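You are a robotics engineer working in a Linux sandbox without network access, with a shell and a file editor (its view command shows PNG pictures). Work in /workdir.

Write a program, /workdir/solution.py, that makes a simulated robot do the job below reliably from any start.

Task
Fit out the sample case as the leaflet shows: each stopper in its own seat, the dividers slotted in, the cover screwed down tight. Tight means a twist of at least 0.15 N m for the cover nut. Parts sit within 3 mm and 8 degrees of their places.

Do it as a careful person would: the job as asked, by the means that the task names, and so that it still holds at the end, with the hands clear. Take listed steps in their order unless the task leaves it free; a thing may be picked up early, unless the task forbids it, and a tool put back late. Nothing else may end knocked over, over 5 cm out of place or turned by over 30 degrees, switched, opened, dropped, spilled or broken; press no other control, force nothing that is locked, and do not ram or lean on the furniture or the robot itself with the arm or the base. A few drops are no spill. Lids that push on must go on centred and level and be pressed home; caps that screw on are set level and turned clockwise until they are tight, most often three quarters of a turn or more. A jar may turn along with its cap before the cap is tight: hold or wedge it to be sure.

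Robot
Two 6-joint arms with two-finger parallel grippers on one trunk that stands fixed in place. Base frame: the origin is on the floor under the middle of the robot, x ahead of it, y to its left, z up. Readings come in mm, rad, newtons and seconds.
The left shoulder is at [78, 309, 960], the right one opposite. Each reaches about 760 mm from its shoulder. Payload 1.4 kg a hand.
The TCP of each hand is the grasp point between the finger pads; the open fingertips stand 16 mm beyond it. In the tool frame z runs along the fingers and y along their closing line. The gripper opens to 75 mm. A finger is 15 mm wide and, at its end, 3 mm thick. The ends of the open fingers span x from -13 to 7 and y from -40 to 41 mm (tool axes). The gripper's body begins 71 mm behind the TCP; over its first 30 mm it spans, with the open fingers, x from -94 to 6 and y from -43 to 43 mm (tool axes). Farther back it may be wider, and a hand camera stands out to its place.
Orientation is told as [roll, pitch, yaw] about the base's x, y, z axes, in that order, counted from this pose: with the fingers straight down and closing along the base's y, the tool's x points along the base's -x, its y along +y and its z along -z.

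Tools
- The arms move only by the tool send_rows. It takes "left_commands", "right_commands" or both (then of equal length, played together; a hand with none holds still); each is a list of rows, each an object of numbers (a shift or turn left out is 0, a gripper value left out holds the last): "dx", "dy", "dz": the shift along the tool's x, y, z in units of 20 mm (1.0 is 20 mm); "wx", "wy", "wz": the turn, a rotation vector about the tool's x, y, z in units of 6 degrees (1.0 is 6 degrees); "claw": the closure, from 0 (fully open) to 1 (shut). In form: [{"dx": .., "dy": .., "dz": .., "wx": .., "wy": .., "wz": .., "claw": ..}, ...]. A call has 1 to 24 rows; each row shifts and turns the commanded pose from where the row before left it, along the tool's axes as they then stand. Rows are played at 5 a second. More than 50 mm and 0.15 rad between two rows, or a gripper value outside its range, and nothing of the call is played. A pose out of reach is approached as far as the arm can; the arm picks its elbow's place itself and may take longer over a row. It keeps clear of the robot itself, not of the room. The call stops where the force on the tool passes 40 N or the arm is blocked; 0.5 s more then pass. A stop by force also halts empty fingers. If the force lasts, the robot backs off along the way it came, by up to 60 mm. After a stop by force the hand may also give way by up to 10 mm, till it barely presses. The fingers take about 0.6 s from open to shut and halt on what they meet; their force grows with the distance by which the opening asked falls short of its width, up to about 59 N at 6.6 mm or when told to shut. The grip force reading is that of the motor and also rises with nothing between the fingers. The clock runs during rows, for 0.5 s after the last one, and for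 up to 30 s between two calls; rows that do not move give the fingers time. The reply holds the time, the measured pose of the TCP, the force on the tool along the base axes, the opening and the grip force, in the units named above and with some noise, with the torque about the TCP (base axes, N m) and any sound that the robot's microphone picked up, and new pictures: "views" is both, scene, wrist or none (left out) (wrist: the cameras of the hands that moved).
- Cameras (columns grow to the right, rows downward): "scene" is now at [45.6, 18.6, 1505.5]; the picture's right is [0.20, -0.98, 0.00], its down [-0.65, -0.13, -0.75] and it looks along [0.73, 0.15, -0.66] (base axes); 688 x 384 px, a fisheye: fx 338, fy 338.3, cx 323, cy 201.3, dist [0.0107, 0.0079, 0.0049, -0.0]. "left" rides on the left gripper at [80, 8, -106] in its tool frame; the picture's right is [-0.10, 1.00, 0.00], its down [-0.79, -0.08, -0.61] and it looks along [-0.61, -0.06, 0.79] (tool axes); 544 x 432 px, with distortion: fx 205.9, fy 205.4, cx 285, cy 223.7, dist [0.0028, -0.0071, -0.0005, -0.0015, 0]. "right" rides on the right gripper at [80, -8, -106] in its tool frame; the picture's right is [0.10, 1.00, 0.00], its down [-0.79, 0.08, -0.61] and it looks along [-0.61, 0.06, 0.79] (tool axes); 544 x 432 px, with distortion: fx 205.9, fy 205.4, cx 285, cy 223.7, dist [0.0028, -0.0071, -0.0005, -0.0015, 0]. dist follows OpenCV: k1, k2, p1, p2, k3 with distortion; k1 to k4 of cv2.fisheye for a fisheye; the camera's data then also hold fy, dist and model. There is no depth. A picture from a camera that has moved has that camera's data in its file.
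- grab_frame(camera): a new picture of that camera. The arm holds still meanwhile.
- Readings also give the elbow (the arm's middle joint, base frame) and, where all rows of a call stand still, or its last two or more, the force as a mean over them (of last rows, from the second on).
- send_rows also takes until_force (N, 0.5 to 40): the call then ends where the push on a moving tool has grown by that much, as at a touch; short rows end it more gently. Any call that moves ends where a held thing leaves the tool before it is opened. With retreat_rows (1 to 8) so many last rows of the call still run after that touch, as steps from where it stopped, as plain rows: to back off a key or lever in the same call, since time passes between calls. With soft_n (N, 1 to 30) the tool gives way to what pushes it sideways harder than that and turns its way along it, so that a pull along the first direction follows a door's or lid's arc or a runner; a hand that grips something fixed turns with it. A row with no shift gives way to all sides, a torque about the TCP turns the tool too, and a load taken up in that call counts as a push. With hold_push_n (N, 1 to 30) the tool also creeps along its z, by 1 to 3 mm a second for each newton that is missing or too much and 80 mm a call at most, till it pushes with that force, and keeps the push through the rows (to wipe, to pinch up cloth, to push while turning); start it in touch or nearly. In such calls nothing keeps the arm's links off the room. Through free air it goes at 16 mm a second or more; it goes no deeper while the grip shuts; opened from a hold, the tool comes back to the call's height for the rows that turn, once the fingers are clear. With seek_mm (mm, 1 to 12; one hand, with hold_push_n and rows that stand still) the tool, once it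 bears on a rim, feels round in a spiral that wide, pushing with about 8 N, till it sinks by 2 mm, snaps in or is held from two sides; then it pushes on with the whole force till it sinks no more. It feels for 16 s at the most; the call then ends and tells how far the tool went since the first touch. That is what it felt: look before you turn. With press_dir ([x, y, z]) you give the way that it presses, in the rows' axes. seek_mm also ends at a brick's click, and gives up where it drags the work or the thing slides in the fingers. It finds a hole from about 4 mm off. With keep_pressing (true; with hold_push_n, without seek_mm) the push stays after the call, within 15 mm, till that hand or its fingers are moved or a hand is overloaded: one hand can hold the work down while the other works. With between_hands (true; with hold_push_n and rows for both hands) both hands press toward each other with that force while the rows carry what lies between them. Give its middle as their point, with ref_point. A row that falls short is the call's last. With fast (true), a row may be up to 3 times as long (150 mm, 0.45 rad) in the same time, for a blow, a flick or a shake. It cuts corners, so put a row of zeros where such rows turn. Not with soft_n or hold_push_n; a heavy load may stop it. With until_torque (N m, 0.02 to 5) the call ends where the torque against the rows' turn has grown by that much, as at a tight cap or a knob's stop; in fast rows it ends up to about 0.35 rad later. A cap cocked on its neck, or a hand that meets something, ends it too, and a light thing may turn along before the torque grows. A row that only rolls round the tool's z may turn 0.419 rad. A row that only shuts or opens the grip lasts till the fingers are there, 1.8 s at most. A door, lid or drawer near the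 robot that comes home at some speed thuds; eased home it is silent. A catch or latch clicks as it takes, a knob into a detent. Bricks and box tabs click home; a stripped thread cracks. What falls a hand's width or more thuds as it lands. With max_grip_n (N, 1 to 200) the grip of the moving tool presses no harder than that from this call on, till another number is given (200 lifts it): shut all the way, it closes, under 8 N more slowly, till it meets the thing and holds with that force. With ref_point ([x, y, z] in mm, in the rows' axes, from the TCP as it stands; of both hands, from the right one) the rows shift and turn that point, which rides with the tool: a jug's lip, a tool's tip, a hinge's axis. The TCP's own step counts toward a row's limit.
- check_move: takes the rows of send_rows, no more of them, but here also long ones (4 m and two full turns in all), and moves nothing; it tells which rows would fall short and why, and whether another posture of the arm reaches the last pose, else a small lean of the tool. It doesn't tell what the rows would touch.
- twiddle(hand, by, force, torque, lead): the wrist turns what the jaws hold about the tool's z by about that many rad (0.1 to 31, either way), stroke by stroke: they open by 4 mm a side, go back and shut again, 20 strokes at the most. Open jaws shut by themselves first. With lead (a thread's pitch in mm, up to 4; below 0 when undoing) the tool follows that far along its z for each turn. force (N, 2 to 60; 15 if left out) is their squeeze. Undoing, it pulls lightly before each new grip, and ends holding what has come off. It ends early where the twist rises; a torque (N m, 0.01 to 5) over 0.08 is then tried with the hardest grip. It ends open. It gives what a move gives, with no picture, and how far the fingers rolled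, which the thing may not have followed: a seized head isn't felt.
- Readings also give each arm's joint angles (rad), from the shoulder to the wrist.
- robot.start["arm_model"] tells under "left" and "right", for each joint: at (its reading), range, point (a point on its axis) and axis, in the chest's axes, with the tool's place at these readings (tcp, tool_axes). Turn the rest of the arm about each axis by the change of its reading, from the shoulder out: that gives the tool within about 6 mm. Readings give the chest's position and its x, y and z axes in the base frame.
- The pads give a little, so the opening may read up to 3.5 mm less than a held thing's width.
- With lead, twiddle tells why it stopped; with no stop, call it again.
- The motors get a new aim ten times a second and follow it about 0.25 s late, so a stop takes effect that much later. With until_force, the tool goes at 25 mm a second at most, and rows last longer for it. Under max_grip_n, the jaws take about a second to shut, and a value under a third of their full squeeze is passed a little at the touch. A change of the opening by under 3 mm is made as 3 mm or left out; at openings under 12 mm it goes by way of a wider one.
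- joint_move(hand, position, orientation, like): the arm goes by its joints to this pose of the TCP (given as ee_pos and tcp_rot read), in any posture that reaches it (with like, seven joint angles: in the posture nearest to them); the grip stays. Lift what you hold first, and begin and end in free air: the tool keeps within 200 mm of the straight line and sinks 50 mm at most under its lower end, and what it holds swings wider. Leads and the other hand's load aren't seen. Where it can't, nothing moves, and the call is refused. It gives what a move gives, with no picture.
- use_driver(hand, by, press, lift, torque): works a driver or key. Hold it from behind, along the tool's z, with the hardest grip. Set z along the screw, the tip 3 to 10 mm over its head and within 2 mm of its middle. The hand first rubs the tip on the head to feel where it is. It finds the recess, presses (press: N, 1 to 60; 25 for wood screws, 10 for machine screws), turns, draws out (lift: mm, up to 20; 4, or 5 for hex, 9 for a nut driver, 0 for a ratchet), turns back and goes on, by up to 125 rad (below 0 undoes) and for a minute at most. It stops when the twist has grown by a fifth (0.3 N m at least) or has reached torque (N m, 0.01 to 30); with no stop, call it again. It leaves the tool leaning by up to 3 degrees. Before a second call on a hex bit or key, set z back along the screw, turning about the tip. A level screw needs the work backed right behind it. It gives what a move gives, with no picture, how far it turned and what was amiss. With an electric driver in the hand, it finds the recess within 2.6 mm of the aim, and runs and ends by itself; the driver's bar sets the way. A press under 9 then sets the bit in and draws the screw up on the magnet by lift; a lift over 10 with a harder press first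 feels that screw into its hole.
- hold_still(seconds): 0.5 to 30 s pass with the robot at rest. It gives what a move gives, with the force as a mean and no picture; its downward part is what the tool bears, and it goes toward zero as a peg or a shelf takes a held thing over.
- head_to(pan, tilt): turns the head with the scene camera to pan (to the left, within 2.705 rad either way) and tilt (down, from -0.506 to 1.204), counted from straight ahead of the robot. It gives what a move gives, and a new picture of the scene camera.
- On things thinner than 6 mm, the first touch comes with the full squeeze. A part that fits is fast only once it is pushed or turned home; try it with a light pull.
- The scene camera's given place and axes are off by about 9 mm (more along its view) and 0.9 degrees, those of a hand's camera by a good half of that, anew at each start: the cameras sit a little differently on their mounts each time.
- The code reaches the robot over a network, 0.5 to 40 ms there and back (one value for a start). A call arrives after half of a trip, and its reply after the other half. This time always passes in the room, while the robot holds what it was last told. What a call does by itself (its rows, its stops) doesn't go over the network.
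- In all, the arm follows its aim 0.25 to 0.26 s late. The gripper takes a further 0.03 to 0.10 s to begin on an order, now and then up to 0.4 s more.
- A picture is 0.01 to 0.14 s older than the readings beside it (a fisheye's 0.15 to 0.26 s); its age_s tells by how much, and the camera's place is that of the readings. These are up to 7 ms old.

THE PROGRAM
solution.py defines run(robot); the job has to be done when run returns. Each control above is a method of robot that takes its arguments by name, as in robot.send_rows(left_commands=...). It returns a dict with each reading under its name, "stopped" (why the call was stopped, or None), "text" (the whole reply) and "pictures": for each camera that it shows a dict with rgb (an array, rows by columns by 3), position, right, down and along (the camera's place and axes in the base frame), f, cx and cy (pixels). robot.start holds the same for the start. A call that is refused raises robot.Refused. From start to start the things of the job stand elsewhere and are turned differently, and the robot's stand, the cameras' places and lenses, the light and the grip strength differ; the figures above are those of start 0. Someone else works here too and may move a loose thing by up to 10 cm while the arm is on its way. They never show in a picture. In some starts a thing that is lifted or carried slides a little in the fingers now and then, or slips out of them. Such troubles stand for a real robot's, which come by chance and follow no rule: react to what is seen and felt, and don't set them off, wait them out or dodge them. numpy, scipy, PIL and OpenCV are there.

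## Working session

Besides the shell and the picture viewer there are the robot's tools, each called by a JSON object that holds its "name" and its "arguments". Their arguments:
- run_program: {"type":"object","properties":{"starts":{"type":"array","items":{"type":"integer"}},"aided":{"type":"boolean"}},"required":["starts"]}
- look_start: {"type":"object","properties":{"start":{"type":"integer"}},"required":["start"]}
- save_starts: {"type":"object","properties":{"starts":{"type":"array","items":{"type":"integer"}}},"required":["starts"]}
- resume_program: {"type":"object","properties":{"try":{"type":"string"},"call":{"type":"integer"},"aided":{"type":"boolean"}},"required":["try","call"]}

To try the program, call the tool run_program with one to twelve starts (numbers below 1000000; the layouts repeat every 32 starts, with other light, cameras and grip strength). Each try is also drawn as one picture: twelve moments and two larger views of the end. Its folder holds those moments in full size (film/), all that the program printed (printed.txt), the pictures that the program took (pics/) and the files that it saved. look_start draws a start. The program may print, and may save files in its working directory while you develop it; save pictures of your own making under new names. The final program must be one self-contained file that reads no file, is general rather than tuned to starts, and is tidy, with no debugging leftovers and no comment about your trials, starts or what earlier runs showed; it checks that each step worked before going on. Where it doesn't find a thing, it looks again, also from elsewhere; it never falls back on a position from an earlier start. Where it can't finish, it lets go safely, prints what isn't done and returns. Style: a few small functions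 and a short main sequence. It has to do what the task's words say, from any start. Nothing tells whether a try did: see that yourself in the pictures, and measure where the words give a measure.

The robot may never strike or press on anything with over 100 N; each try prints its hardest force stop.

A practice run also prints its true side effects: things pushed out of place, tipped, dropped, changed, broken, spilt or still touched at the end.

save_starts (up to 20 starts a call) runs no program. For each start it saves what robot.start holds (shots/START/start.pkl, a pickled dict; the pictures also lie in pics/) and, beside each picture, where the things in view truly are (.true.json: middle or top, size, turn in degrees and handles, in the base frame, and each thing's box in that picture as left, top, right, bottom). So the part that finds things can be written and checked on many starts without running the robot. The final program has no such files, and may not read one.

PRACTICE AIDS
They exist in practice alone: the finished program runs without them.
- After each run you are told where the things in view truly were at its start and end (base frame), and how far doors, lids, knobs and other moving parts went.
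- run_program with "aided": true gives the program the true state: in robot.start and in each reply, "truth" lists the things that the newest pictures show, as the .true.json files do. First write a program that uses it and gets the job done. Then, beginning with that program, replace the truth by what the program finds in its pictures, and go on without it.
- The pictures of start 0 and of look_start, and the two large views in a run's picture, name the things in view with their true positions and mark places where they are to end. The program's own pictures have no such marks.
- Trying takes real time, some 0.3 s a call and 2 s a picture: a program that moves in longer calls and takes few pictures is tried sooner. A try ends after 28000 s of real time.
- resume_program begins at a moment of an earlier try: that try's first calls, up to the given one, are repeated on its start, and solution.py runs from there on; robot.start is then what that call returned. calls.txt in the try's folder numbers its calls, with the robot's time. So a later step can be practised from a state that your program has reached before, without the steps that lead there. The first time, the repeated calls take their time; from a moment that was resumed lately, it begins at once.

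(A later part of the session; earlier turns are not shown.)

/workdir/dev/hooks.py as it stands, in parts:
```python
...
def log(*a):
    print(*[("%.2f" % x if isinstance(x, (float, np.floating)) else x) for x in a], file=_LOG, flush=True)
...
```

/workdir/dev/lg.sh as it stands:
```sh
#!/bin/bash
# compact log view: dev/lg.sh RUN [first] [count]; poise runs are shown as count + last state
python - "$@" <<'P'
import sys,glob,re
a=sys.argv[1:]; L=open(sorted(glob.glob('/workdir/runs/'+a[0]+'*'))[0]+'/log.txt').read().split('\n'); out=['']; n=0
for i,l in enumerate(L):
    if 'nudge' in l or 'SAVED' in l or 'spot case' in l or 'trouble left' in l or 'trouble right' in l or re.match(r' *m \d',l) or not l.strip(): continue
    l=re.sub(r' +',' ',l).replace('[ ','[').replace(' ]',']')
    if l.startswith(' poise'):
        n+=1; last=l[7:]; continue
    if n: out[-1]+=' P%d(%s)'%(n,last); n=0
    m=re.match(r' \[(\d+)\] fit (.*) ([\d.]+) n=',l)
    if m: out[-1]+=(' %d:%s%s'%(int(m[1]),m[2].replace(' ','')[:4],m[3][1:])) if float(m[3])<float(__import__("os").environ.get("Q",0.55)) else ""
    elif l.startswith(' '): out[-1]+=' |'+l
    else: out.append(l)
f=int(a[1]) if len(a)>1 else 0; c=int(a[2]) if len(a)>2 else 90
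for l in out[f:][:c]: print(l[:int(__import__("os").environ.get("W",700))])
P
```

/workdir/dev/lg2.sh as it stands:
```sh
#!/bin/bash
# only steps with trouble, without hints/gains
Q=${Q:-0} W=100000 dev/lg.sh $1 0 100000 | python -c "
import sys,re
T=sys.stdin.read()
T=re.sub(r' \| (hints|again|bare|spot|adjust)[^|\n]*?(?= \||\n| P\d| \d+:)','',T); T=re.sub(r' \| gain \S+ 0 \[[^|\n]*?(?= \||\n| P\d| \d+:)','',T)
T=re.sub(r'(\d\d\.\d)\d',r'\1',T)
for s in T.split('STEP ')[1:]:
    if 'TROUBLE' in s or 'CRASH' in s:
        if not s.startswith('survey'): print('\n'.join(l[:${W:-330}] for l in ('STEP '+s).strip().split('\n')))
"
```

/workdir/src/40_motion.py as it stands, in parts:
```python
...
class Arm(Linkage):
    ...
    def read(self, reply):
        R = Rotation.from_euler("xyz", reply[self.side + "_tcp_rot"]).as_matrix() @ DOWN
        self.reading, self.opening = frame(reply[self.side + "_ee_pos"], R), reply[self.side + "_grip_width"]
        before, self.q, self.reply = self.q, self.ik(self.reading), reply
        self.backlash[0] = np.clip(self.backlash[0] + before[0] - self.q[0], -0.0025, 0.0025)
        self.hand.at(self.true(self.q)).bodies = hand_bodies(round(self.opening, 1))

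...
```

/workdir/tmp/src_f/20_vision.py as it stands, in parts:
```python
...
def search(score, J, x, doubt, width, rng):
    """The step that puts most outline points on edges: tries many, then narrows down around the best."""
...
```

{"name": "run_program", "arguments": {"starts": [27,28,29,57]}}

```text
start 27: the program ran to its end; ended at 2664 s after 1739 calls; force stops 0; side effects: none; picture: runs/049_start27/film.png
truly, at the start (base frame, mm): sample case middle [587.0, 6.0, 770.0], turned -93.0 degrees; long wine cork middle [444.0, -374.0, 760.0], turned -86.0 degrees; natural wine cork middle [434.0, -222.0, 760.0], turned -86.0 degrees; fat sparkling cork middle [447.0, -425.0, 763.0], turned -86.0 degrees; dark granule cork middle [437.0, -273.0, 759.0], turned -86.0 degrees; short wine cork middle [440.0, -324.0, 759.0], turned -86.0 degrees; plastic-top stopper middle [512.0, -319.0, 764.0], turned -86.0 degrees; wood-top stopper middle [519.0, -421.0, 765.0], turned -86.0 degrees; jar bung middle [506.0, -217.0, 760.0], turned -86.0 degrees; metal-top stopper middle [509.0, -268.0, 764.0], turned -86.0 degrees; tapered flask cork middle [516.0, -370.0, 764.0], turned -86.0 degrees; long divider middle [721.0, -41.0, 766.0], turned -80.0 degrees; short divider middle [676.0, -289.0, 766.0], turned -88.0 degrees; short divider middle [711.0, -287.0, 766.0], turned -88.0 degrees; short divider middle [747.0, -286.0, 766.0], turned -88.0 degrees; short divider middle [783.0, -284.0, 766.0], turned -88.0 degrees
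truly, at the end (base frame, mm): sample case middle [568.0, -3.0, 770.0], turned -95.0 degrees; long wine cork middle [542.0, 118.0, 761.0], turned -95.0 degrees; natural wine cork middle [537.0, 58.0, 760.0], turned -95.0 degrees; fat sparkling cork middle [533.0, -2.0, 763.0], turned -95.0 degrees; dark granule cork middle [528.0, -61.0, 760.0], turned -94.0 degrees; short wine cork middle [524.0, -119.0, 759.0], turned -95.0 degrees; plastic-top stopper middle [612.0, 114.0, 764.0], turned -65.0 degrees; wood-top stopper middle [608.0, 54.0, 767.0], turned -85.0 degrees; metal-top stopper middle [597.0, -66.0, 764.0], turned -95.0 degrees; tapered flask cork middle [593.0, -125.0, 766.0], turned -94.0 degrees; long divider middle [568.0, -3.0, 766.0], turned -95.0 degrees; short divider middle [561.0, -93.0, 766.0], turned -5.0 degrees; short divider middle [566.0, -33.0, 766.0], turned -5.0 degrees; short divider middle [571.0, 27.0, 766.0], turned -5.0 degrees; short divider middle [575.0, 87.0, 766.0], turned -4.0 degrees; case cover middle [567.0, -2.0, 799.0], turned -95.0 degrees
The case is fitted out and its cover is screwed down.

start 28: the program ran to its end; ended at 2601 s after 1706 calls; force stops 0; side effects: none; picture: runs/049_start28/film.png
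truly, at the start (base frame, mm): sample case middle [578.0, -8.0, 770.0], turned -83.0 degrees; long wine cork middle [444.0, -386.0, 760.0], turned -90.0 degrees; natural wine cork middle [445.0, -233.0, 760.0], turned -90.0 degrees; fat sparkling cork middle [444.0, -437.0, 763.0], turned -90.0 degrees; dark granule cork middle [445.0, -284.0, 759.0], turned -90.0 degrees; short wine cork middle [445.0, -335.0, 759.0], turned -90.0 degrees; plastic-top stopper middle [517.0, -335.0, 764.0], turned -90.0 degrees; wood-top stopper middle [516.0, -437.0, 765.0], turned -90.0 degrees; jar bung middle [517.0, -233.0, 760.0], turned -90.0 degrees; metal-top stopper middle [517.0, -284.0, 764.0], turned -90.0 degrees; tapered flask cork middle [516.0, -386.0, 764.0], turned -90.0 degrees; long divider middle [749.0, 30.0, 766.0], turned -82.0 degrees; short divider middle [634.0, -329.0, 766.0], turned -106.0 degrees; short divider middle [669.0, -339.0, 766.0], turned -106.0 degrees; short divider middle [703.0, -349.0, 766.0], turned -106.0 degrees; short divider middle [738.0, -359.0, 766.0], turned -106.0 degrees
truly, at the end (base frame, mm): sample case middle [558.0, -7.0, 770.0], turned -84.0 degrees; long wine cork middle [510.0, 109.0, 761.0], turned -84.0 degrees; natural wine cork middle [517.0, 47.0, 760.0], turned -84.0 degrees; fat sparkling cork middle [523.0, -11.0, 763.0], turned -83.0 degrees; dark granule cork middle [530.0, -70.0, 760.0], turned -84.0 degrees; short wine cork middle [536.0, -130.0, 759.0], turned -84.0 degrees; plastic-top stopper middle [581.0, 115.0, 765.0], turned -75.0 degrees; wood-top stopper middle [586.0, 56.0, 766.0], turned -45.0 degrees; metal-top stopper middle [599.0, -63.0, 764.0], turned -85.0 degrees; long divider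 middle [558.0, -8.0, 766.0], turned -84.0 degrees; short divider middle [568.0, -97.0, 766.0], turned -174.0 degrees; short divider middle [561.0, -37.0, 766.0], turned -174.0 degrees; short divider middle [555.0, 23.0, 766.0], turned -174.0 degrees; short divider middle [549.0, 82.0, 766.0], turned -174.0 degrees; case cover middle [557.0, -6.0, 799.0], turned -84.0 degrees; cover nut middle [596.0, 156.0, 796.0], turned -40.0 degrees
The case is fitted out and its cover is screwed down.

start 29: the program ran to its end; ended at 2674 s after 1751 calls; force stops 0; side effects: none; picture: runs/049_start29/film.png
truly, at the start (base frame, mm): sample case middle [587.0, -11.0, 770.0], turned -90.0 degrees; long wine cork middle [459.0, -409.0, 760.0], turned -84.0 degrees; natural wine cork middle [444.0, -257.0, 760.0], turned -84.0 degrees; fat sparkling cork middle [464.0, -460.0, 763.0], turned -84.0 degrees; dark granule cork middle [449.0, -307.0, 759.0], turned -84.0 degrees; short wine cork middle [454.0, -358.0, 759.0], turned -84.0 degrees; plastic-top stopper middle [526.0, -351.0, 764.0], turned -84.0 degrees; wood-top stopper middle [536.0, -453.0, 765.0], turned -84.0 degrees; jar bung middle [516.0, -250.0, 760.0], turned -84.0 degrees; metal-top stopper middle [521.0, -300.0, 764.0], turned -84.0 degrees; tapered flask cork middle [531.0, -402.0, 764.0], turned -84.0 degrees; long divider middle [750.0, -16.0, 766.0], turned -85.0 degrees; short divider middle [644.0, -293.0, 766.0], turned -90.0 degrees; short divider middle [680.0, -293.0, 766.0], turned -90.0 degrees; short divider middle [716.0, -293.0, 766.0], turned -90.0 degrees; short divider middle [752.0, -293.0, 766.0], turned -90.0 degrees
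truly, at the end (base frame, mm): sample case middle [562.0, -11.0, 770.0], turned -91.0 degrees; long wine cork middle [528.0, 111.0, 761.0], turned -90.0 degrees; natural wine cork middle [527.0, 48.0, 760.0], turned -91.0 degrees; fat sparkling cork middle [528.0, -9.0, 763.0], turned -90.0 degrees; dark granule cork middle [527.0, -70.0, 760.0], turned -91.0 degrees; short wine cork middle [526.0, -130.0, 759.0], turned -91.0 degrees; plastic-top stopper middle [599.0, 108.0, 765.0], turned -72.0 degrees; wood-top stopper middle [599.0, 48.0, 766.0], turned -85.0 degrees; metal-top stopper middle [597.0, -72.0, 764.0], turned -91.0 degrees; tapered flask cork middle [595.0, -132.0, 765.0], turned -81.0 degrees; long divider middle [562.0, -12.0, 766.0], turned -90.0 degrees; short divider middle [561.0, -101.0, 766.0], turned 179.0 degrees; short divider middle [562.0, -41.0, 766.0], turned 179.0 degrees; short divider middle [562.0, 19.0, 766.0], turned 180.0 degrees; short divider middle [563.0, 79.0, 766.0], turned 180.0 degrees; case cover middle [563.0, -12.0, 799.0], turned -91.0 degrees
Trouble: the cover nut isn't where it was.
Trouble: the dark granule cork isn't in its seat.
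The case is fitted out and its cover is screwed down.

start 57: the program ran to its end; ended at 2606 s after 1685 calls; force stops 0; side effects: none; picture: runs/049_start57/film.png
truly, at the start (base frame, mm): sample case middle [594.0, -5.0, 770.0], turned -84.0 degrees; long wine cork middle [446.0, -413.0, 760.0], turned -98.0 degrees; natural wine cork middle [466.0, -262.0, 760.0], turned -98.0 degrees; fat sparkling cork middle [439.0, -464.0, 763.0], turned -98.0 degrees; dark granule cork middle [460.0, -312.0, 759.0], turned -98.0 degrees; short wine cork middle [453.0, -363.0, 759.0], turned -98.0 degrees; plastic-top stopper middle [524.0, -372.0, 764.0], turned -98.0 degrees; wood-top stopper middle [511.0, -473.0, 765.0], turned -98.0 degrees; jar bung middle [538.0, -271.0, 760.0], turned -98.0 degrees; metal-top stopper middle [531.0, -322.0, 764.0], turned -98.0 degrees; tapered flask cork middle [517.0, -423.0, 764.0], turned -98.0 degrees; long divider middle [748.0, 0.0, 766.0], turned -94.0 degrees; short divider middle [657.0, -272.0, 766.0], turned -80.0 degrees; short divider middle [693.0, -266.0, 766.0], turned -80.0 degrees; short divider middle [728.0, -260.0, 766.0], turned -80.0 degrees; short divider middle [764.0, -254.0, 766.0], turned -80.0 degrees
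truly, at the end (base frame, mm): sample case middle [573.0, -9.0, 770.0], turned -88.0 degrees; long wine cork middle [533.0, 109.0, 761.0], turned -87.0 degrees; natural wine cork middle [535.0, 48.0, 760.0], turned -87.0 degrees; fat sparkling cork middle [538.0, -11.0, 763.0], turned -87.0 degrees; dark granule cork middle [541.0, -71.0, 760.0], turned -87.0 degrees; short wine cork middle [543.0, -130.0, 759.0], turned -88.0 degrees; plastic-top stopper middle [603.0, 112.0, 765.0], turned -78.0 degrees; wood-top stopper middle [606.0, 52.0, 766.0], turned -68.0 degrees; metal-top stopper middle [611.0, -68.0, 766.0], turned -97.0 degrees; tapered flask cork middle [614.0, -127.0, 765.0], turned -98.0 degrees; long divider middle [573.0, -9.0, 766.0], turned -88.0 degrees; short divider middle [577.0, -99.0, 766.0], turned 2.0 degrees; short divider middle [575.0, -39.0, 766.0], turned 3.0 degrees; short divider middle [572.0, 21.0, 766.0], turned 3.0 degrees; short divider middle [569.0, 81.0, 766.0], turned 3.0 degrees; case cover middle [573.0, -8.0, 799.0], turned -87.0 degrees
Trouble: the right arm was stopped: stopped in row 9 (right hand): the held thing left the tool; the commanded pose is now the measured one.
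The cover nut has fallen out of the fingers.
Trouble: the case isn't where it was.
The case is fitted out and its cover is screwed down.
```

```bash
cd /workdir; for s in 27 28 29 57; do tail -1 runs/049_start$s/log.txt; done; ls runs/049_start27 | grep -v '^[fd][0-9]' | head; for s in 29 57; do W=520 dev/lg2.sh 049_start$s; done
```

```text
END 2664.10 real 5222
END 2600.80 real 4781
END 2673.60 real 5104
END 2606.20 real 4883
calls.txt
film
film.png
log.txt
pics
printed.txt
solution.py
STEP park_nut cover nut 112.5 call 65 real 105
TROUBLE the cover nut isn't where it was 121.9 | [066] trouble scene | gain 0.10 0.75 [469.6 121.9 755.2] [-0.01 0.04 -1.] | gain 0.04 0.79 [468.4 121.6 742.9] [0.04 -0. 1.] P5(0.62 0.52 h -1.0) | gripped 24.1 [1.56 1.15 0.1] | down [0.48 0. -0.87] 1.73 54.0
STEP put_stopper dark granule cork 1298.6 call 1017 real 1842 | off seat [0.36 0.11 0.] 0.00 | off seat [3.59 0.12 0.] 0.00
TROUBLE the dark granule cork isn't in its seat 1301.5 | [515] trouble scene | gain 0.10 0.91 [395.1 -72.9 748.7] [1. 0.06 -0.01] | off seat [1.34 0.13 0.05] 0.42
STEP screw_nut cover nut 1880.3 call 1291 real 3224
nut right 1229.3 P4(0.18 0.48 h 0.3) | gripped 24.6 [-0.05 0.27 -0.01] | HEARD 1900.2 stopped in row 9 (right hand): the held thing left the tool; the commanded pose is now the measured one
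TROUBLE the right arm was stopped: stopped in row 9 (right hand): the held thing left the tool; the commanded pose is now the measured one 1900.9 | [527] trouble scene | gain 0.16 0.83 [452.0 -466.7 752.2] [0.06 0.04 1.]
nut right 1923.9 P5(0.53 0.28 h -0.6) | gripped 25.6 [1. 0.47 0.52] P3(0.26 0.54 h 6.2) P6(0.35 0.84 h 5.8) | entered -2.93 | seated [-0.66 -0.59 -1.23] | t100:0.02  P2(1.00 1.50 h -0.8) | t203:0.06  P3(0.77 1.07 h -0.9) | t203:0.05  P3(0.11 1.15 h 1.4) | t203:0.08  P3(1.11 1.29 h -1.3) | t203:0.04  P2(0.90 1.34 h -2.1) | t203:0.06  P2(1.04 1.69 h 0.9) | t203:0.07  P2(0.76 1.46 h 1.9) | t203:0.04  P2(1.35 1.90 h -0.5) | t203:0.02  P2(1.29 1.66 h 0.2) | t204:0.06  P2(1.57 1.82 h -1.8) | t203:0.06  P2(0.43 1.96 h -2.
STEP return_case 2551.7 call 1650 real 4736
TROUBLE the case isn't where it was 2568.5 | [601] trouble scene
case [576.3 -15.8 740.] 1.63 left [0.5 0. -0.87]
case [588.6 -9.93 740.] 2.70 left [0.5 0. -0.87]
END 2606.2 real 4883
```

View /workdir/runs/049_start57/film.png

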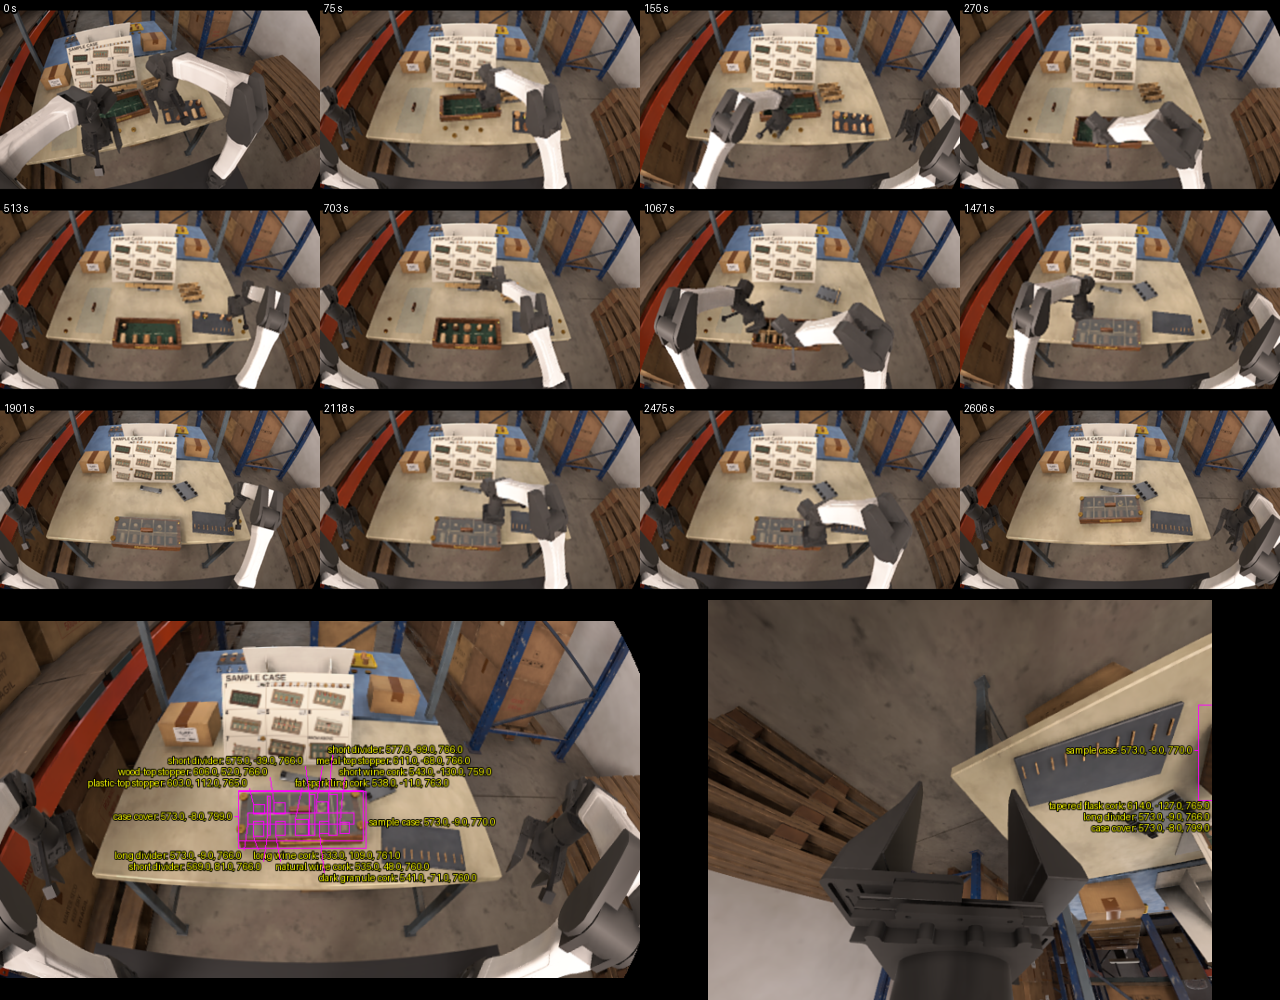

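```bash
cd /workdir && ls runs/049_start57/film | tr '\n' ' '; ls runs/049_start57/pics | tail -4 | tr '\n' ' '; echo; for s in 27 28 29 57; do python - $s <<'E'
import re,sys
T=open(f'/workdir/runs/049_start{sys.argv[1]}/log.txt').read()
for part in T.split('STEP ')[1:]:
    if part.startswith('screw_nut'):
        t=re.findall(r' t(-?\d+):(-?[\d.]+) ?(stop)?',part)
        print(sys.argv[1],'turns %.1f'%(sum(int(a) for a,_,_ in t)/360),'fr',sorted(float(b) for a,b,c in t if int(a)>150 and not c)[5],' '.join(a+':'+b+c[:1] for a,b,c in t if int(a)<195 or c)[8:])
E
done
```

```text
00_0s.png 01_75s.png 02_155s.png 03_270s.png 04_513s.png 05_703s.png 06_1067s.png 07_1471s.png 08_1901s.png 09_2118s.png 10_2475s.png 11_2606s.png 996_left.json 996_left.png 999_left.json 999_left.png 
27 turns 6.1 fr 0.04  43:0.04s 10:0.33
27 turns 6.1 fr 0.04  39:0.11s 10:0.30
27 turns 6.1 fr 0.06  41:-0.01s 10:0.33
27 turns 6.1 fr 0.06  45:0.01s 11:0.23 1:0.24 1:0.21 1:0.26 1:0.28 1:0.31
28 turns 6.1 fr 0.06  57:0.04s 10:0.38
28 turns 6.1 fr 0.05  43:-0.05s 10:0.05s
28 turns 6.1 fr 0.06  18:0.00s 12:0.05 2:0.01 2:0.05 2:0.03 2:0.05 2:0.07 3:0.04 4:0.06 3:0.03 3:0.07 193:0.09s 10:0.42
28 turns 6.1 fr 0.06  50:0.01s 11:0.30 1:0.33
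29 turns 6.1 fr 0.05  48:0.09s 11:0.32
29 turns 6.1 fr 0.06  48:0.04s 11:0.31
29 turns 6.1 fr 0.06  37:0.00s 11:0.26 1:0.32
29 turns 6.1 fr 0.07  54:0.02s 10:0.32
57 turns 6.2 fr 0.06  76:0.01s 11:0.30 1:0.31
57 turns 6.1 fr 0.04  49:0.02s 10:0.39
57 turns 6.0 fr 0.06  31:0.02s 11:0.29 1:0.28 1:0.27 1:0.32
57 turns 6.1 fr 0.05  39:0.01s 11:0.19 1:0.21 1:0.24 1:0.26 1:0.28 1:0.37
```

```bash
cd /workdir && cat src/30_models.py
```

```text
# ---------------------------------------------------------------- what the things are like (mm)
# A thing's origin is the middle of its foot. The case's x is its short axis; a divider's x is its normal.
# A stopper or a nut is round about its axis, and its last body is the one to be gripped.

FLOOR, WALL, STUD_TOP, BOARD, SHEET = 8.4, 46.4, 60.3, 8.0, 3.0
RING, BOX = 4.0, 10.0       # the heights of the seats' rims
PITCH, TIGHT = 0.8, 0.15    # the studs' thread, and the twist that a nut must have (N m)
STUDS = [(x, y) for y in (158, -158) for x in (55, -55)]
SLOTS = (90, 30, -30, -90)
RACK_PLACES = (-54, -18, 18, 54)
TILTS = (np.pi / 2, 0, -0.7, 0.7)       # a loose divider lies, stands or leans


def block(xs, ys, zs, colour, bevel=0.2, trust=1.0):
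    corners = np.array([(x, y, z) for x in xs for y in ys for z in zs], float)
    inward = -np.sign(corners - corners.mean(0)) * bevel
    return Body(np.vstack([corners + inward * keep for keep in 1 - np.eye(3)]), colour, trust)


def drum(foot, top, zs, colour, pose=np.eye(4), trust=1.0, bevel=0.9, sides=24):
    """A cylinder or cone about z, from its diameters."""
    profile = [(foot / 2 - bevel, zs[0]), (foot / 2, zs[0] + bevel), (top / 2, zs[1] - bevel), (top / 2 - bevel, zs[1])]
    around = np.arange(sides) * 2 * np.pi / sides
    return Body(put(pose, [(r * np.cos(a), r * np.sin(a), z) for r, z in profile for a in around]), colour, trust)


def make_table():
    return Thing("table", [block((340, 1000), (-600, 600), (TABLE - 30, TABLE), "table", trust=0)])


def make_tray():
    return Thing("tray", [block((-69.5, 69.5), (-124.3, 124.3), (0, BOARD), "board", 0.7)])


def make_case(stoppers):
    bodies = [block((-78, 78), (-166, 166), (0, FLOOR - 0.1), "wood", 1.1),
              block((-68, 68), (-148, 148), (2, FLOOR), "felt", 0.01, 0)]
    for s in (-1, 1):
        bodies += [block((s * 72, s * 78), (-166, 166), (FLOOR - 2, WALL), "wood", 0.6),
                   block((-78, 78), (s * 152, s * 166), (FLOOR - 2, WALL), "wood", 0.6),
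                   block((s * 68, s * 73), (-152, 152), (FLOOR - 0.3, WALL), "wood"),
                   block((-72, 72), (s * 148, s * 153), (FLOOR - 0.3, WALL), "wood"),
                   block((-2.4, 2.4), (s * 147.9, s * 149), (FLOOR, WALL - 3), "slot", 0.01, 0.5)]
        bodies += [block((s * 67.9, s * 69), (y - 2.4, y + 2.4), (FLOOR, WALL - 3), "slot", 0.01, 0.5) for y in SLOTS]
    for stopper in stoppers:
        (x, y, _), rim = stopper.corners.max(0) + 3.5, (FLOOR - 1, FLOOR + (RING if stopper.round else BOX))
        body = drum(2 * x, 2 * x, rim, "felt", bevel=0.1) if stopper.round else block((-x, x), (-y, y), rim, "felt")
        bodies.append(Body(body.corners + stopper.seat[:3, 3] - FLOOR * UP, "felt", 0))
    return Thing("case", bodies)


def make_stud():
    return Thing("stud", [drum(4.8, 4.8, (-1, STUD_TOP - WALL), "brass", sides=12)], round=True)


def lying_cork(name, length, width, colour, home, seat):
    body = drum(width, width, (-length / 2, length / 2), colour, frame((0, 0, width / 2), turn((0, np.pi / 2, 0))))
    return Thing(name, [body], width=width, hold=width / 2 - 4, axis=np.eye(3)[0],
                 home=flat(-36, home, BOARD), seat=flat(-35, seat, FLOOR))


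def upright_stopper(name, foot, top, height, home, seat, head=0, colour="cork"):
    bodies = [drum(foot, foot, (0, head), colour), drum(top, top, (head - 1, height), "pale")] if head else \
        [drum(foot, top, (0, height), colour)]
    return Thing(name, bodies, width=top if head else (foot + top) / 2, hold=max(head + 3.5, height - 18), round=True,
                 home=flat(36, home, BOARD), seat=flat(35, seat, FLOOR))


def make_stoppers():
    """In the leaflet's order: the lying corks, then the upright stoppers."""
    return [lying_cork("long wine cork", 53.8, 25, "pale", -51, 120),
            lying_cork("natural wine cork", 44.8, 24, "cork", 102, 60),
            lying_cork("fat sparkling cork", 47.8, 30, "cork", -102, 0),
            lying_cork("dark granule cork", 43.6, 23, "brown", 51, -60),
            lying_cork("short wine cork", 32.8, 22, "cork", 0, -120),
            upright_stopper("plastic-top stopper", 28.5, 19.5, 31.5, 0, 120, 12.2, "black"),
            upright_stopper("wood-top stopper", 33.6, 19.5, 33.7, -102, 60, 14.4, "wood"),
            upright_stopper("jar bung", 40, 35.7, 25.4, 102, 0),
            upright_stopper("metal-top stopper", 30.5, 19.5, 32.6, 51, -60, 13.4, "brass"),
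            upright_stopper("tapered flask cork", 22, 18.3, 33.1, -51, -120)]


def make_rack(name, half, clip, places):
    clips = [block((x + s * 2.5, x + s * 8.3), (y - 8, y + 8), (BOARD - 1, 19.7), "black", 0.7)
             for x in places for s in (-1, 1) for y in (-clip, clip)]
    return Thing(name, [block((-half[0], half[0]), (-half[1], half[1]), (0, BOARD), "steel", 0.7)] + clips,
                 clips=np.array(list(product(places, (-clip, clip), [0]))))


def make_long_divider():
    ends = [-151.5] + [y + s * 2.4 for y in SLOTS[::-1] for s in (-1, 1)] + [151.5]
    bodies = [block((-2, 2), ys, (0, 37), "ply") for ys in zip(ends[::2], ends[1::2])]
    return Thing("long divider", bodies + [block((-2, 2), (-151.5, 151.5), (0, 18.5), "ply")],
                 width=4, half=151.5, hold=112, tilts=TILTS, notches=np.array(list(product([0], SLOTS, (23, 28, 33)))))


def make_short_divider():
    bodies = [block((-2, 2), (s * 2.4, s * 71.5), (0, 37), "ply") for s in (-1, 1)]
    return Thing("short divider", bodies + [block((-2, 2), (-71.5, 71.5), (18.5, 37), "ply")],
                 width=4, half=71.5, hold=40, tilts=TILTS, notches=np.array(list(product([0], [0], (4, 9, 14)))))


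def make_cover(colour="glass"):
    return Thing("cover", [block((-8, 8), (-30, 30), (SHEET, 25.1), "wood", 3),
                           block((-78, 78), (-166.2, 166.2), (0, SHEET), colour, trust=0.5)],
                 width=16, half=166.2, tilts=(0, -0.3, 0.3), seat=flat(0, 0, WALL, 180))


def make_nut():
    hole = drum(6.6, 6.6, (-0.02, 11.02), "slot", trust=0.5, bevel=0.01, sides=12)
    return Thing("cover nut", [hole, drum(14, 14, (0, 4), "brass", trust=0), drum(25.3, 25.3, (2.8, 11), "brass", bevel=0.7)],
                 width=25.3, round=True)


def stances(thing):
    """The ways in which a part can come to lie. A divider may lean, and it or the cover may be propped up."""
    side, over = turn((0, np.pi / 2, 0)), turn((0, np.pi, 0))
    around = lambda R, yaws: [T[:3, :3] @ R for T in turns(yaws)]
    if thing.round:
        ways = [np.eye(3), over] + around(side, range(0, 360, 30))
    elif thing.spin.any():
        ways = [side] + around(np.eye(3), range(-90, 90, 18))
    else:
        tilts = [turn((0, tilt, 0)) for tilt in thing.tilts]
        tilts += [turn((s * 27 / thing.half, 0, 0)) @ tilts[0] for s in (-1, 1)]
        ways = [R for tilt in tilts for R in around(tilt, range(-90, 90, 10))]
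    return [thing.resting(R) for R in ways]


FINGER = [(16, -5.2, 0, 2.8), (2.5, -18.9, 0.3, 5.2), (-10.2, -28, 0.6, 7.5), (-45, -65, 4, 21.8), (-62, -80, 3, 27)]


@cache
def hand_bodies(opening):
    """FINGER gives sections along the tool's z: the far edge's x, and the y of the inner and the outer face."""
    bodies = [Body([(x, s * (y + opening / 2), z) for z, far, *ys in FINGER[a:b] for x in (5.5, far) for y in ys], "hand", trust)
              for s in (-1, 1) for a, b, trust in ((0, 3, 1), (2, 4, 1), (3, 5, 0))]
    return bodies + [block((-94, 9), (-62, 62), (-120, -57), "hand", trust=0)]


@cache
def hand_points(opening):
    """Points all over the fingers, the palm and the camera's housing."""
    zs = np.r_[16:-20:-3, -20:-63:-7]
    far, inner, outer = (np.interp(-zs, [-row[0] for row in FINGER], [row[k] for row in FINGER]) for k in (1, 2, 3))
    points = [np.c_[5.5 + (far - 5.5) * share, s * (y + opening / 2), zs]
              for share in (0, 0.33, 0.67, 1) for y in (inner, outer) for s in (-1, 1)]
    palm = [(x, y, z) for x in (-94, -40, 9) for y in (-55, 0, 55) for z in (-62, -100)]
    return np.vstack(points + [palm, np.array(list(np.ndindex(2, 2, 2))) * [34, 54, 34] + [68, -27, -130]])
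```

```bash
cd /workdir && for s in 27 28 29 57; do echo "== $s"; Q=0 W=900 dev/lg.sh 049_start$s 0 300 | grep -E '^(plastic|wood|metal|tapered|jar)' | sed -E 's/ P[0-9]+\([^)]*\)//g; s/ (left|right) [0-9.-]+ / /; s/\| gripped [^|]*//; s/(\.[0-9])[0-9]/\1/g' | cut -c1-260; done; grep -h -o "stopped in row.\{0,120\}torque.\{0,80\}" runs/0[12]*/log.txt runs/0[12]*/printed.txt 2>/dev/null | head -2
```

```text
== 27
plastic-top stopper [0.4 -0. -0.8] 462.4 | drawn [-0.5 2. 4.9] [2.6] | level [-2.3 0.4 3.2] | level [-2.2 0.1 3.3] | level [-2.9 0.2 3.1] | drawn [-3.1 1.9 2.6] [0.4] | level [-3.2 -0.2 0.4] | off seat [0.2 -0.3 0.] 0.0
wood-top stopper [0.3 0. -0.9] 520.2 | drawn [-0.3 -0.5 4.1] [1.5] | level [0.2 -0.7 2.0] | level [0.1 -0.9 1.2] | off seat [1.6 0.1 0.] 0.0
jar bung [0.2 0. -0.9] 568.5 | drawn [0.1 2.3 5.9] [2.8] | level [-1.4 -0.0 0.9] | off seat [-0.8 -0.2 0.] 0.0
metal-top stopper [0.0 -0. -1.] 606.8 | drawn [-0.8 1.9 1.9] [-0.5] | level [0.0 0.2 -0.2] | off seat [-0.5 0.0 0.] 0.0
tapered flask cork [0.0 0. -1.] 643.1 | drawn [0.9 2.2 3.9] [2.2] | level [-0.8 1.2 -0.4] | off seat [-0.1 0.6 0.] 0.0
== 28
plastic-top stopper [0.5 0. -0.8] 465.5 | drawn [0.4 0.4 7.2] [5.0] | level [-0.1 -0.9 4.3] | level [0.9 -0.5 4.0] | level [1.6 -0.5 4.9] | drawn [-1.8 1.5 3.3] [1.0] | level [-1.4 -0.2 0.8] | off seat [1.1 0.0 0.] 0.0
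wood-top stopper [0.3 0. -0.9] 515.3 | drawn [0.3 0.3 6.0] [3.4] | level [0.1 0.1 0.3] | off seat [-0.3 -0.5 0.] 0.0
jar bung [0.2 -0. -0.9] 560.7 | drawn [-0.6 0.7 4.6] [1.4] | level [-0.6 -0.6 3.1] | level [-0.4 -0.5 3.2] | level [-1.2 -0.9 0.4] | off seat [-0.3 -0.9 0.] 0.0
metal-top stopper [0.0 0. -1.] 599.7 | drawn [-1.1 1.3 1.5] [-0.8] | level [0.3 -0.8 -0.8] | off seat [-0.3 -0.1 0.] 0.0
tapered flask cork [0.0 0. -1.] 634.9 | drawn [-0.0 -0.5 2.1] [0.2] | level [-0.1 0.6 -0.5] | off seat [-0.0 -0.3 0.] 0.0
== 29
plastic-top stopper [0.4 -0. -0.8] 524.4 | drawn [-0.7 1.9 1.6] [-0.7] | level [-0.3 0. 0.0] | off seat [1.0 -0.1 0.] 0.0
wood-top stopper [0.3 -0. -0.9] 565.4 | drawn [-1.8 1.8 2.9] [0.2] | level [0.8 -1.8 0.9] | off seat [1.8 -0.4 0.] 0.0
jar bung [0.2 -0. -0.9] 618.9 | drawn [-0.4 -0.4 1.4] [-1.7] | level [-0.5 -1.3 -0.2] | off seat [0.2 -0.5 0.] 0.0
metal-top stopper [0.0 0. -1.] 654.2 | drawn [0.1 -0.9 2.5] [0.1] | level [0.7 -0.5 -0.1] | off seat [-0.1 -0.3 0.] 0.0
tapered flask cork [0.0 -0. -1.] 694.0 | drawn [0.7 -1.4 3.4] [1.6] | level [-1.8 -0.3 -0.7] | off seat [-1.2 -0.2 0.] 0.0
== 57
plastic-top stopper [0.5 0. -0.8] 461.4 | drawn [-1.3 1.1 2.1] [-0.0] | level [0.0 -1.2 1.] | off seat [0.9 0.1 0.] 0.0
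wood-top stopper [0.3 0. -0.9] 501.6 | drawn [-1.7 2.1 2.5] [-0.1] | level [-0.3 -0.9 1.3] | off seat [1.1 0.1 0.] 0.0
jar bung [0.2 -0. -0.9] 546.8 | drawn [-0.5 -1.3 2.8] [-0.3] | level [-1.5 0.0 1.2] | off seat [-0.4 0.3 0.] 0.0
metal-top stopper [0.1 -0. -0.9] 588.0 | drawn [-1.2 0.2 2.3] [-0.0] | level [1.1 -1.8 0.9] | off seat [0.8 -0.8 0.] 0.0
tapered flask cork [0.1 0. -0.9] 625.4 | drawn [-0.9 1.2 3.2] [1.4] | level [0.2 -1.0 -0.1] | off seat [0.0 -0.4 0.] 0.0
```

```bash
cd /workdir && python - <<'E'
import re,glob,collections
D=collections.defaultdict(list)
for f in sorted(glob.glob('runs/0[34]*/log.txt')):
    if int(f[5:8])<33: continue
    for part in open(f).read().split('STEP ')[1:]:
        m=re.match(r'put_(?:stopper|divider) (.*?) [\d.]+ call',part); t=re.search(r'TRUE \[(.*?)\] tilt ([\d.]+)',part)
        if m and t and ('gripped' in part):
            p=[float(x) for x in t[1].split()]; lv=re.findall(r'level \[(.*?)\]',part); off=re.findall(r'off seat \[(.*?)\]',part)
            D[m[1]].append((float(t[2]),p[0],p[2],float(lv[-1].split()[2]) if lv else None, float(off[-1].split()[0]) if off else None))
for k,v in D.items():
    if 'top' in k or 'bung' in k or 'flask' in k: print(k,len(v),' '.join('%g/x%.1f/z%.0f/l%.1f'%x[:4] for x in sorted(v,reverse=True)[:9]))
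    else: print(k,len(v),'tilt max',max(x[0] for x in v),'x',min(x[1] for x in v),max(x[1] for x in v),'z',min(x[2] for x in v),max(x[2] for x in v))
E
sed -n 1,110p src/20_vision.py
```

```text
plastic-top stopper 27 3/x35.9/z25/l0.9 3/x33.9/z25/l0.1 2/x36.9/z25/l0.8 2/x36.1/z26/l0.7 2/x34.8/z24/l0.5 2/x33.8/z24/l0.9 1/x36.2/z25/l0.4 1/x36.0/z25/l1.0 1/x35.9/z25/l1.0
wood-top stopper 28 9/x35.9/z27/l1.4 6/x35.0/z27/l1.3 5/x36.1/z26/l1.4 5/x36.0/z26/l0.8 4/x36.0/z26/l0.0 3/x36.0/z26/l1.0 3/x36.0/z26/l0.1 3/x35.9/z26/l-0.2 2/x36.0/z25/l-0.5


# ---------------------------------------------------------------- seeing
# Things are unions of convex bodies. Their outlines are fitted to the colour edges of a picture.

COLOURS = dict(table=(196, 180, 142), wood=(105, 58, 38), felt=(28, 56, 38), slot=(55, 30, 20), brass=(170, 120, 35),
               board=(56, 55, 60), cork=(190, 135, 85), pale=(200, 160, 110), brown=(135, 80, 45),
               black=(26, 24, 24), ply=(195, 148, 88), steel=(105, 98, 92), hand=(62, 60, 60),
               glass=(180, 175, 150), haze=(118, 116, 108), other=(90, 80, 70))
NAMES = list(COLOURS)


def tone(rgb):
    """Brightness and two hues, in which shading counts for little."""
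    return np.log(np.asarray(rgb, np.float32) + 10) @ np.float32([[0.12, 0.8, 0.3], [0.12, -0.8, 0.3], [0.12, 0, -0.6]])


TONES = tone([COLOURS[name] for name in NAMES])


class Body:
    def __init__(self, points, colour, trust=1.0):
        hull = ConvexHull(points)
        self.corners, self.colour, self.trust = hull.points[hull.vertices], NAMES.index(colour), trust
        self.middle = (self.corners.min(0) + self.corners.max(0)) / 2
        self.radius = norm(self.corners - self.middle, axis=1).max()
        self.planes = np.unique(hull.equations.round(6), axis=0)
        pairs = [(i, j, np.delete(hull.simplices[i], k)) for i, row in enumerate(hull.neighbors)
                 for k, j in enumerate(row) if i < j and hull.equations[i, :3] @ hull.equations[j, :3] < 0.99999]
        self.faces = hull.equations[[(i, j) for i, j, _ in pairs]]
        self.edges = hull.points[[ends for _, _, ends in pairs]]

    def outline(self, eye):
        facing = self.faces[..., :3] @ eye + self.faces[..., 3] > 0
        return self.edges[facing[:, 0] != facing[:, 1]]

    def hit(self, eye, rays):
        """How far each ray goes before it meets the body."""
        far = np.full(len(rays), np.inf)
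        to = self.middle - eye
        near = np.flatnonzero(to @ to - (rays @ to) ** 2 < self.radius ** 2)
        slope = rays[near] @ self.planes[:, :3].T + 1e-12
        cross = -(self.planes[:, :3] @ eye + self.planes[:, 3]) / slope
        enter, leave = np.where(slope < 0, cross, 0).max(1), np.where(slope > 0, cross, np.inf).min(1)
        far[near] = np.where(enter < leave, enter, np.inf)
        return far


class Thing:
    """A rigid thing. It may ride on another one, its base: a stopper on the tray, a nut in the hand."""

    def __init__(self, name, bodies, **traits):
        self.name, self.bodies, self.base, self.local = name, bodies, None, np.eye(4)
        self.seen, self.match, self.round, self.astray, self.play, self.home, self.axis = 0.0, 0.0, False, False, None, None, UP
        self.__dict__.update(traits)
        self.spin = traits.get("axis", UP * self.round)     # the turn that doesn't show

    pose = property(lambda self: self.base.pose @ self.local if self.base else self.local)
    place = property(lambda self: self.pose[:3, 3])
    yaw = property(lambda self: heading(self.pose[:3, 0]))
    corners = property(lambda self: np.vstack([body.corners for body in self.bodies]))
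    middle = property(lambda self: (self.corners.min(0) + self.corners.max(0)) / 2)
    centre = property(lambda self: put(self.pose, self.middle))

    def at(self, pose):
        self.local = inv(self.base.pose) @ pose if self.base else pose
        return self

    def on(self, base, local=None, play=None):
        """Lets the thing ride on a base; play is the spread of its pose there, if it sits loosely."""
        pose = self.pose if local is None else base.pose @ local
        self.base, self.play = base, play
        return self.at(pose)

    def rides(self, other):
        return self is other or bool(self.base) and self.base.rides(other)

    def doubt(self, mm):
        """The spread of a shift by that much over its base, and of a turn that moves its outline as far.
        A thing that has gone astray may also lie askew on something."""
        yaw = 0 if self.round else min(np.degrees(mm / norm(self.corners[:, :2], axis=1).max()), 4)
        return spread(mm - mm * np.abs(self.pose[2, :3]), mm * (1 - self.spin)) if self.astray else on_table(mm, yaw)

    def resting(self, R):
        """The pose in which it stands on the ground with its middle over the origin, if it is turned so."""
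        return frame((*-(R @ self.middle)[:2], -(self.corners @ R[2]).min()), R)

    def gap(self, points):
        """About how near the points come to the thing; below 0 if one is inside."""
        local, corners = put(inv(self.pose), points), self.corners
        local = local[np.all((local > corners.min(0) - 30) & (local < corners.max(0) + 30), 1)]
        return min((local @ b.planes[:, :3].T + b.planes[:, 3]).max(1).min(initial=30) for b in self.bodies)


class View:
    """A picture, and the pose of its camera."""

    def __init__(self, picture, pose=None):
        self.data, self.rgb = picture, picture["rgb"].astype(np.float32)
        axes = np.transpose([picture[k] for k in ("right", "down", "along")])
        self.pose = frame(picture["position"], turn(angle(axes))) if pose is None else pose
        self.tones = cv2.GaussianBlur(tone(self.rgb), (0, 0), 0.7)
        if picture["model"] == "fisheye":       # the head's camera is the paler one
            self.tones *= np.float32([1.2, 1.65, 1.65])

    eye = property(lambda self: self.pose[:3, 3])
    parts = property(lambda self: [self])

    def pixels(self, points):
        c, (k1, k2, k3, k4, *_) = put(inv(self.pose), points), self.data["dist"]Traceback (most recent call last):
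  File "<stdin>", line 11, in <module>
TypeError: '<' not supported between instances of 'NoneType' and 'float'
```

```bash
cd /workdir && cat > dev/tilt.py <<'E'
import re,glob,collections,sys
D=collections.defaultdict(list)
for f in sorted(glob.glob('/workdir/runs/*/log.txt')):
    if int(f[14:17])<int(sys.argv[1]): continue
    for part in open(f).read().split('STEP ')[1:]:
        m=re.match(r'put_(?:stopper|divider) (.*?) [\d.]+ call',part); t=re.search(r'TRUE \[(.*?)\] tilt ([\d.]+)',part)
        if m and t and ('gripped' in part):
            p=[float(x) for x in t[1].split()]; lv=re.findall(r'level \[(.*?)\]',part)
            D[m[1]].append((float(t[2]),p[0],p[2],float(lv[-1].split()[2]) if lv else 0, f[15:-8].replace('_start','s')))
for k,v in D.items():
    if 'top' in k or 'bung' in k or 'flask' in k: print(k,len(v),' '.join('%g/x%.0f/z%.0f/l%.1f/%s'%x for x in sorted(v,reverse=True)[:7]))
    else: print(k,len(v),'tilt max',max(x[0] for x in v),'x',min(x[1] for x in v),max(x[1] for x in v),'z',min(x[2] for x in v),max(x[2] for x in v))
E
python dev/tilt.py 33
```

```text
plastic-top stopper 27 3/x36/z25/l0.9/44s13 3/x34/z25/l0.1/41s1 2/x37/z25/l0.8/43s51 2/x36/z26/l0.7/44s59 2/x35/z24/l0.5/43s39 2/x34/z24/l0.9/41s10 1/x36/z25/l0.4/42s5
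wood-top stopper 28 9/x36/z27/l1.4/44s39 6/x35/z27/l1.3/42s4 5/x36/z26/l1.4/42s8 5/x36/z26/l0.8/43s59 4/x36/z26/l0.0/42s2 3/x36/z26/l1.0/44s59 3/x36/z26/l0.1/41s1
jar bung 29 3/x36/z22/l0.9/42s4 3/x35/z21/l0.6/41s1 3/x34/z22/l1.5/41s10 3/x34/z22/l0.5/42s8 3/x34/z22/l0.1/44s13 2/x36/z21/l0.6/41s10 2/x36/z21/l0.4/41s1
metal-top stopper 28 6/x35/z26/l-1.7/41s1 6/x34/z26/l1.1/42s4 3/x35/z25/l-0.5/41s9 2/x36/z25/l0.3/41s12 2/x35/z25/l-0.2/41s9 2/x35/z25/l-0.8/41s1 2/x35/z25/l-1.3/41s1
tapered flask cork 26 107/x40/z21/l-0.6/41s9 4/x34/z25/l-0.8/41s9 3/x34/z25/l0.2/42s5 2/x36/z25/l0.2/41s1 2/x35/z25/l-0.4/41s1 2/x34/z25/l0.3/43s39 2/x34/z25/l0.0/44s39
long wine cork 12 tilt max 90.0 x -36.4 -33.9 z 20.0 21.0
natural wine cork 12 tilt max 90.0 x -36.0 -33.8 z 20.0 20.0
fat sparkling cork 12 tilt max 90.0 x -36.0 -34.0 z 23.0 23.0
dark granule cork 12 tilt max 90.0 x -36.0 -33.9 z 19.0 20.0
short wine cork 12 tilt max 90.0 x -37.1 -33.8 z 19.0 19.0
long divider 3 tilt max 0.0 x -0.2 -0.0 z 26.0 26.0
short divider 5 tilt max 3.0 x -0.4 0.9 z 26.0 50.0
```

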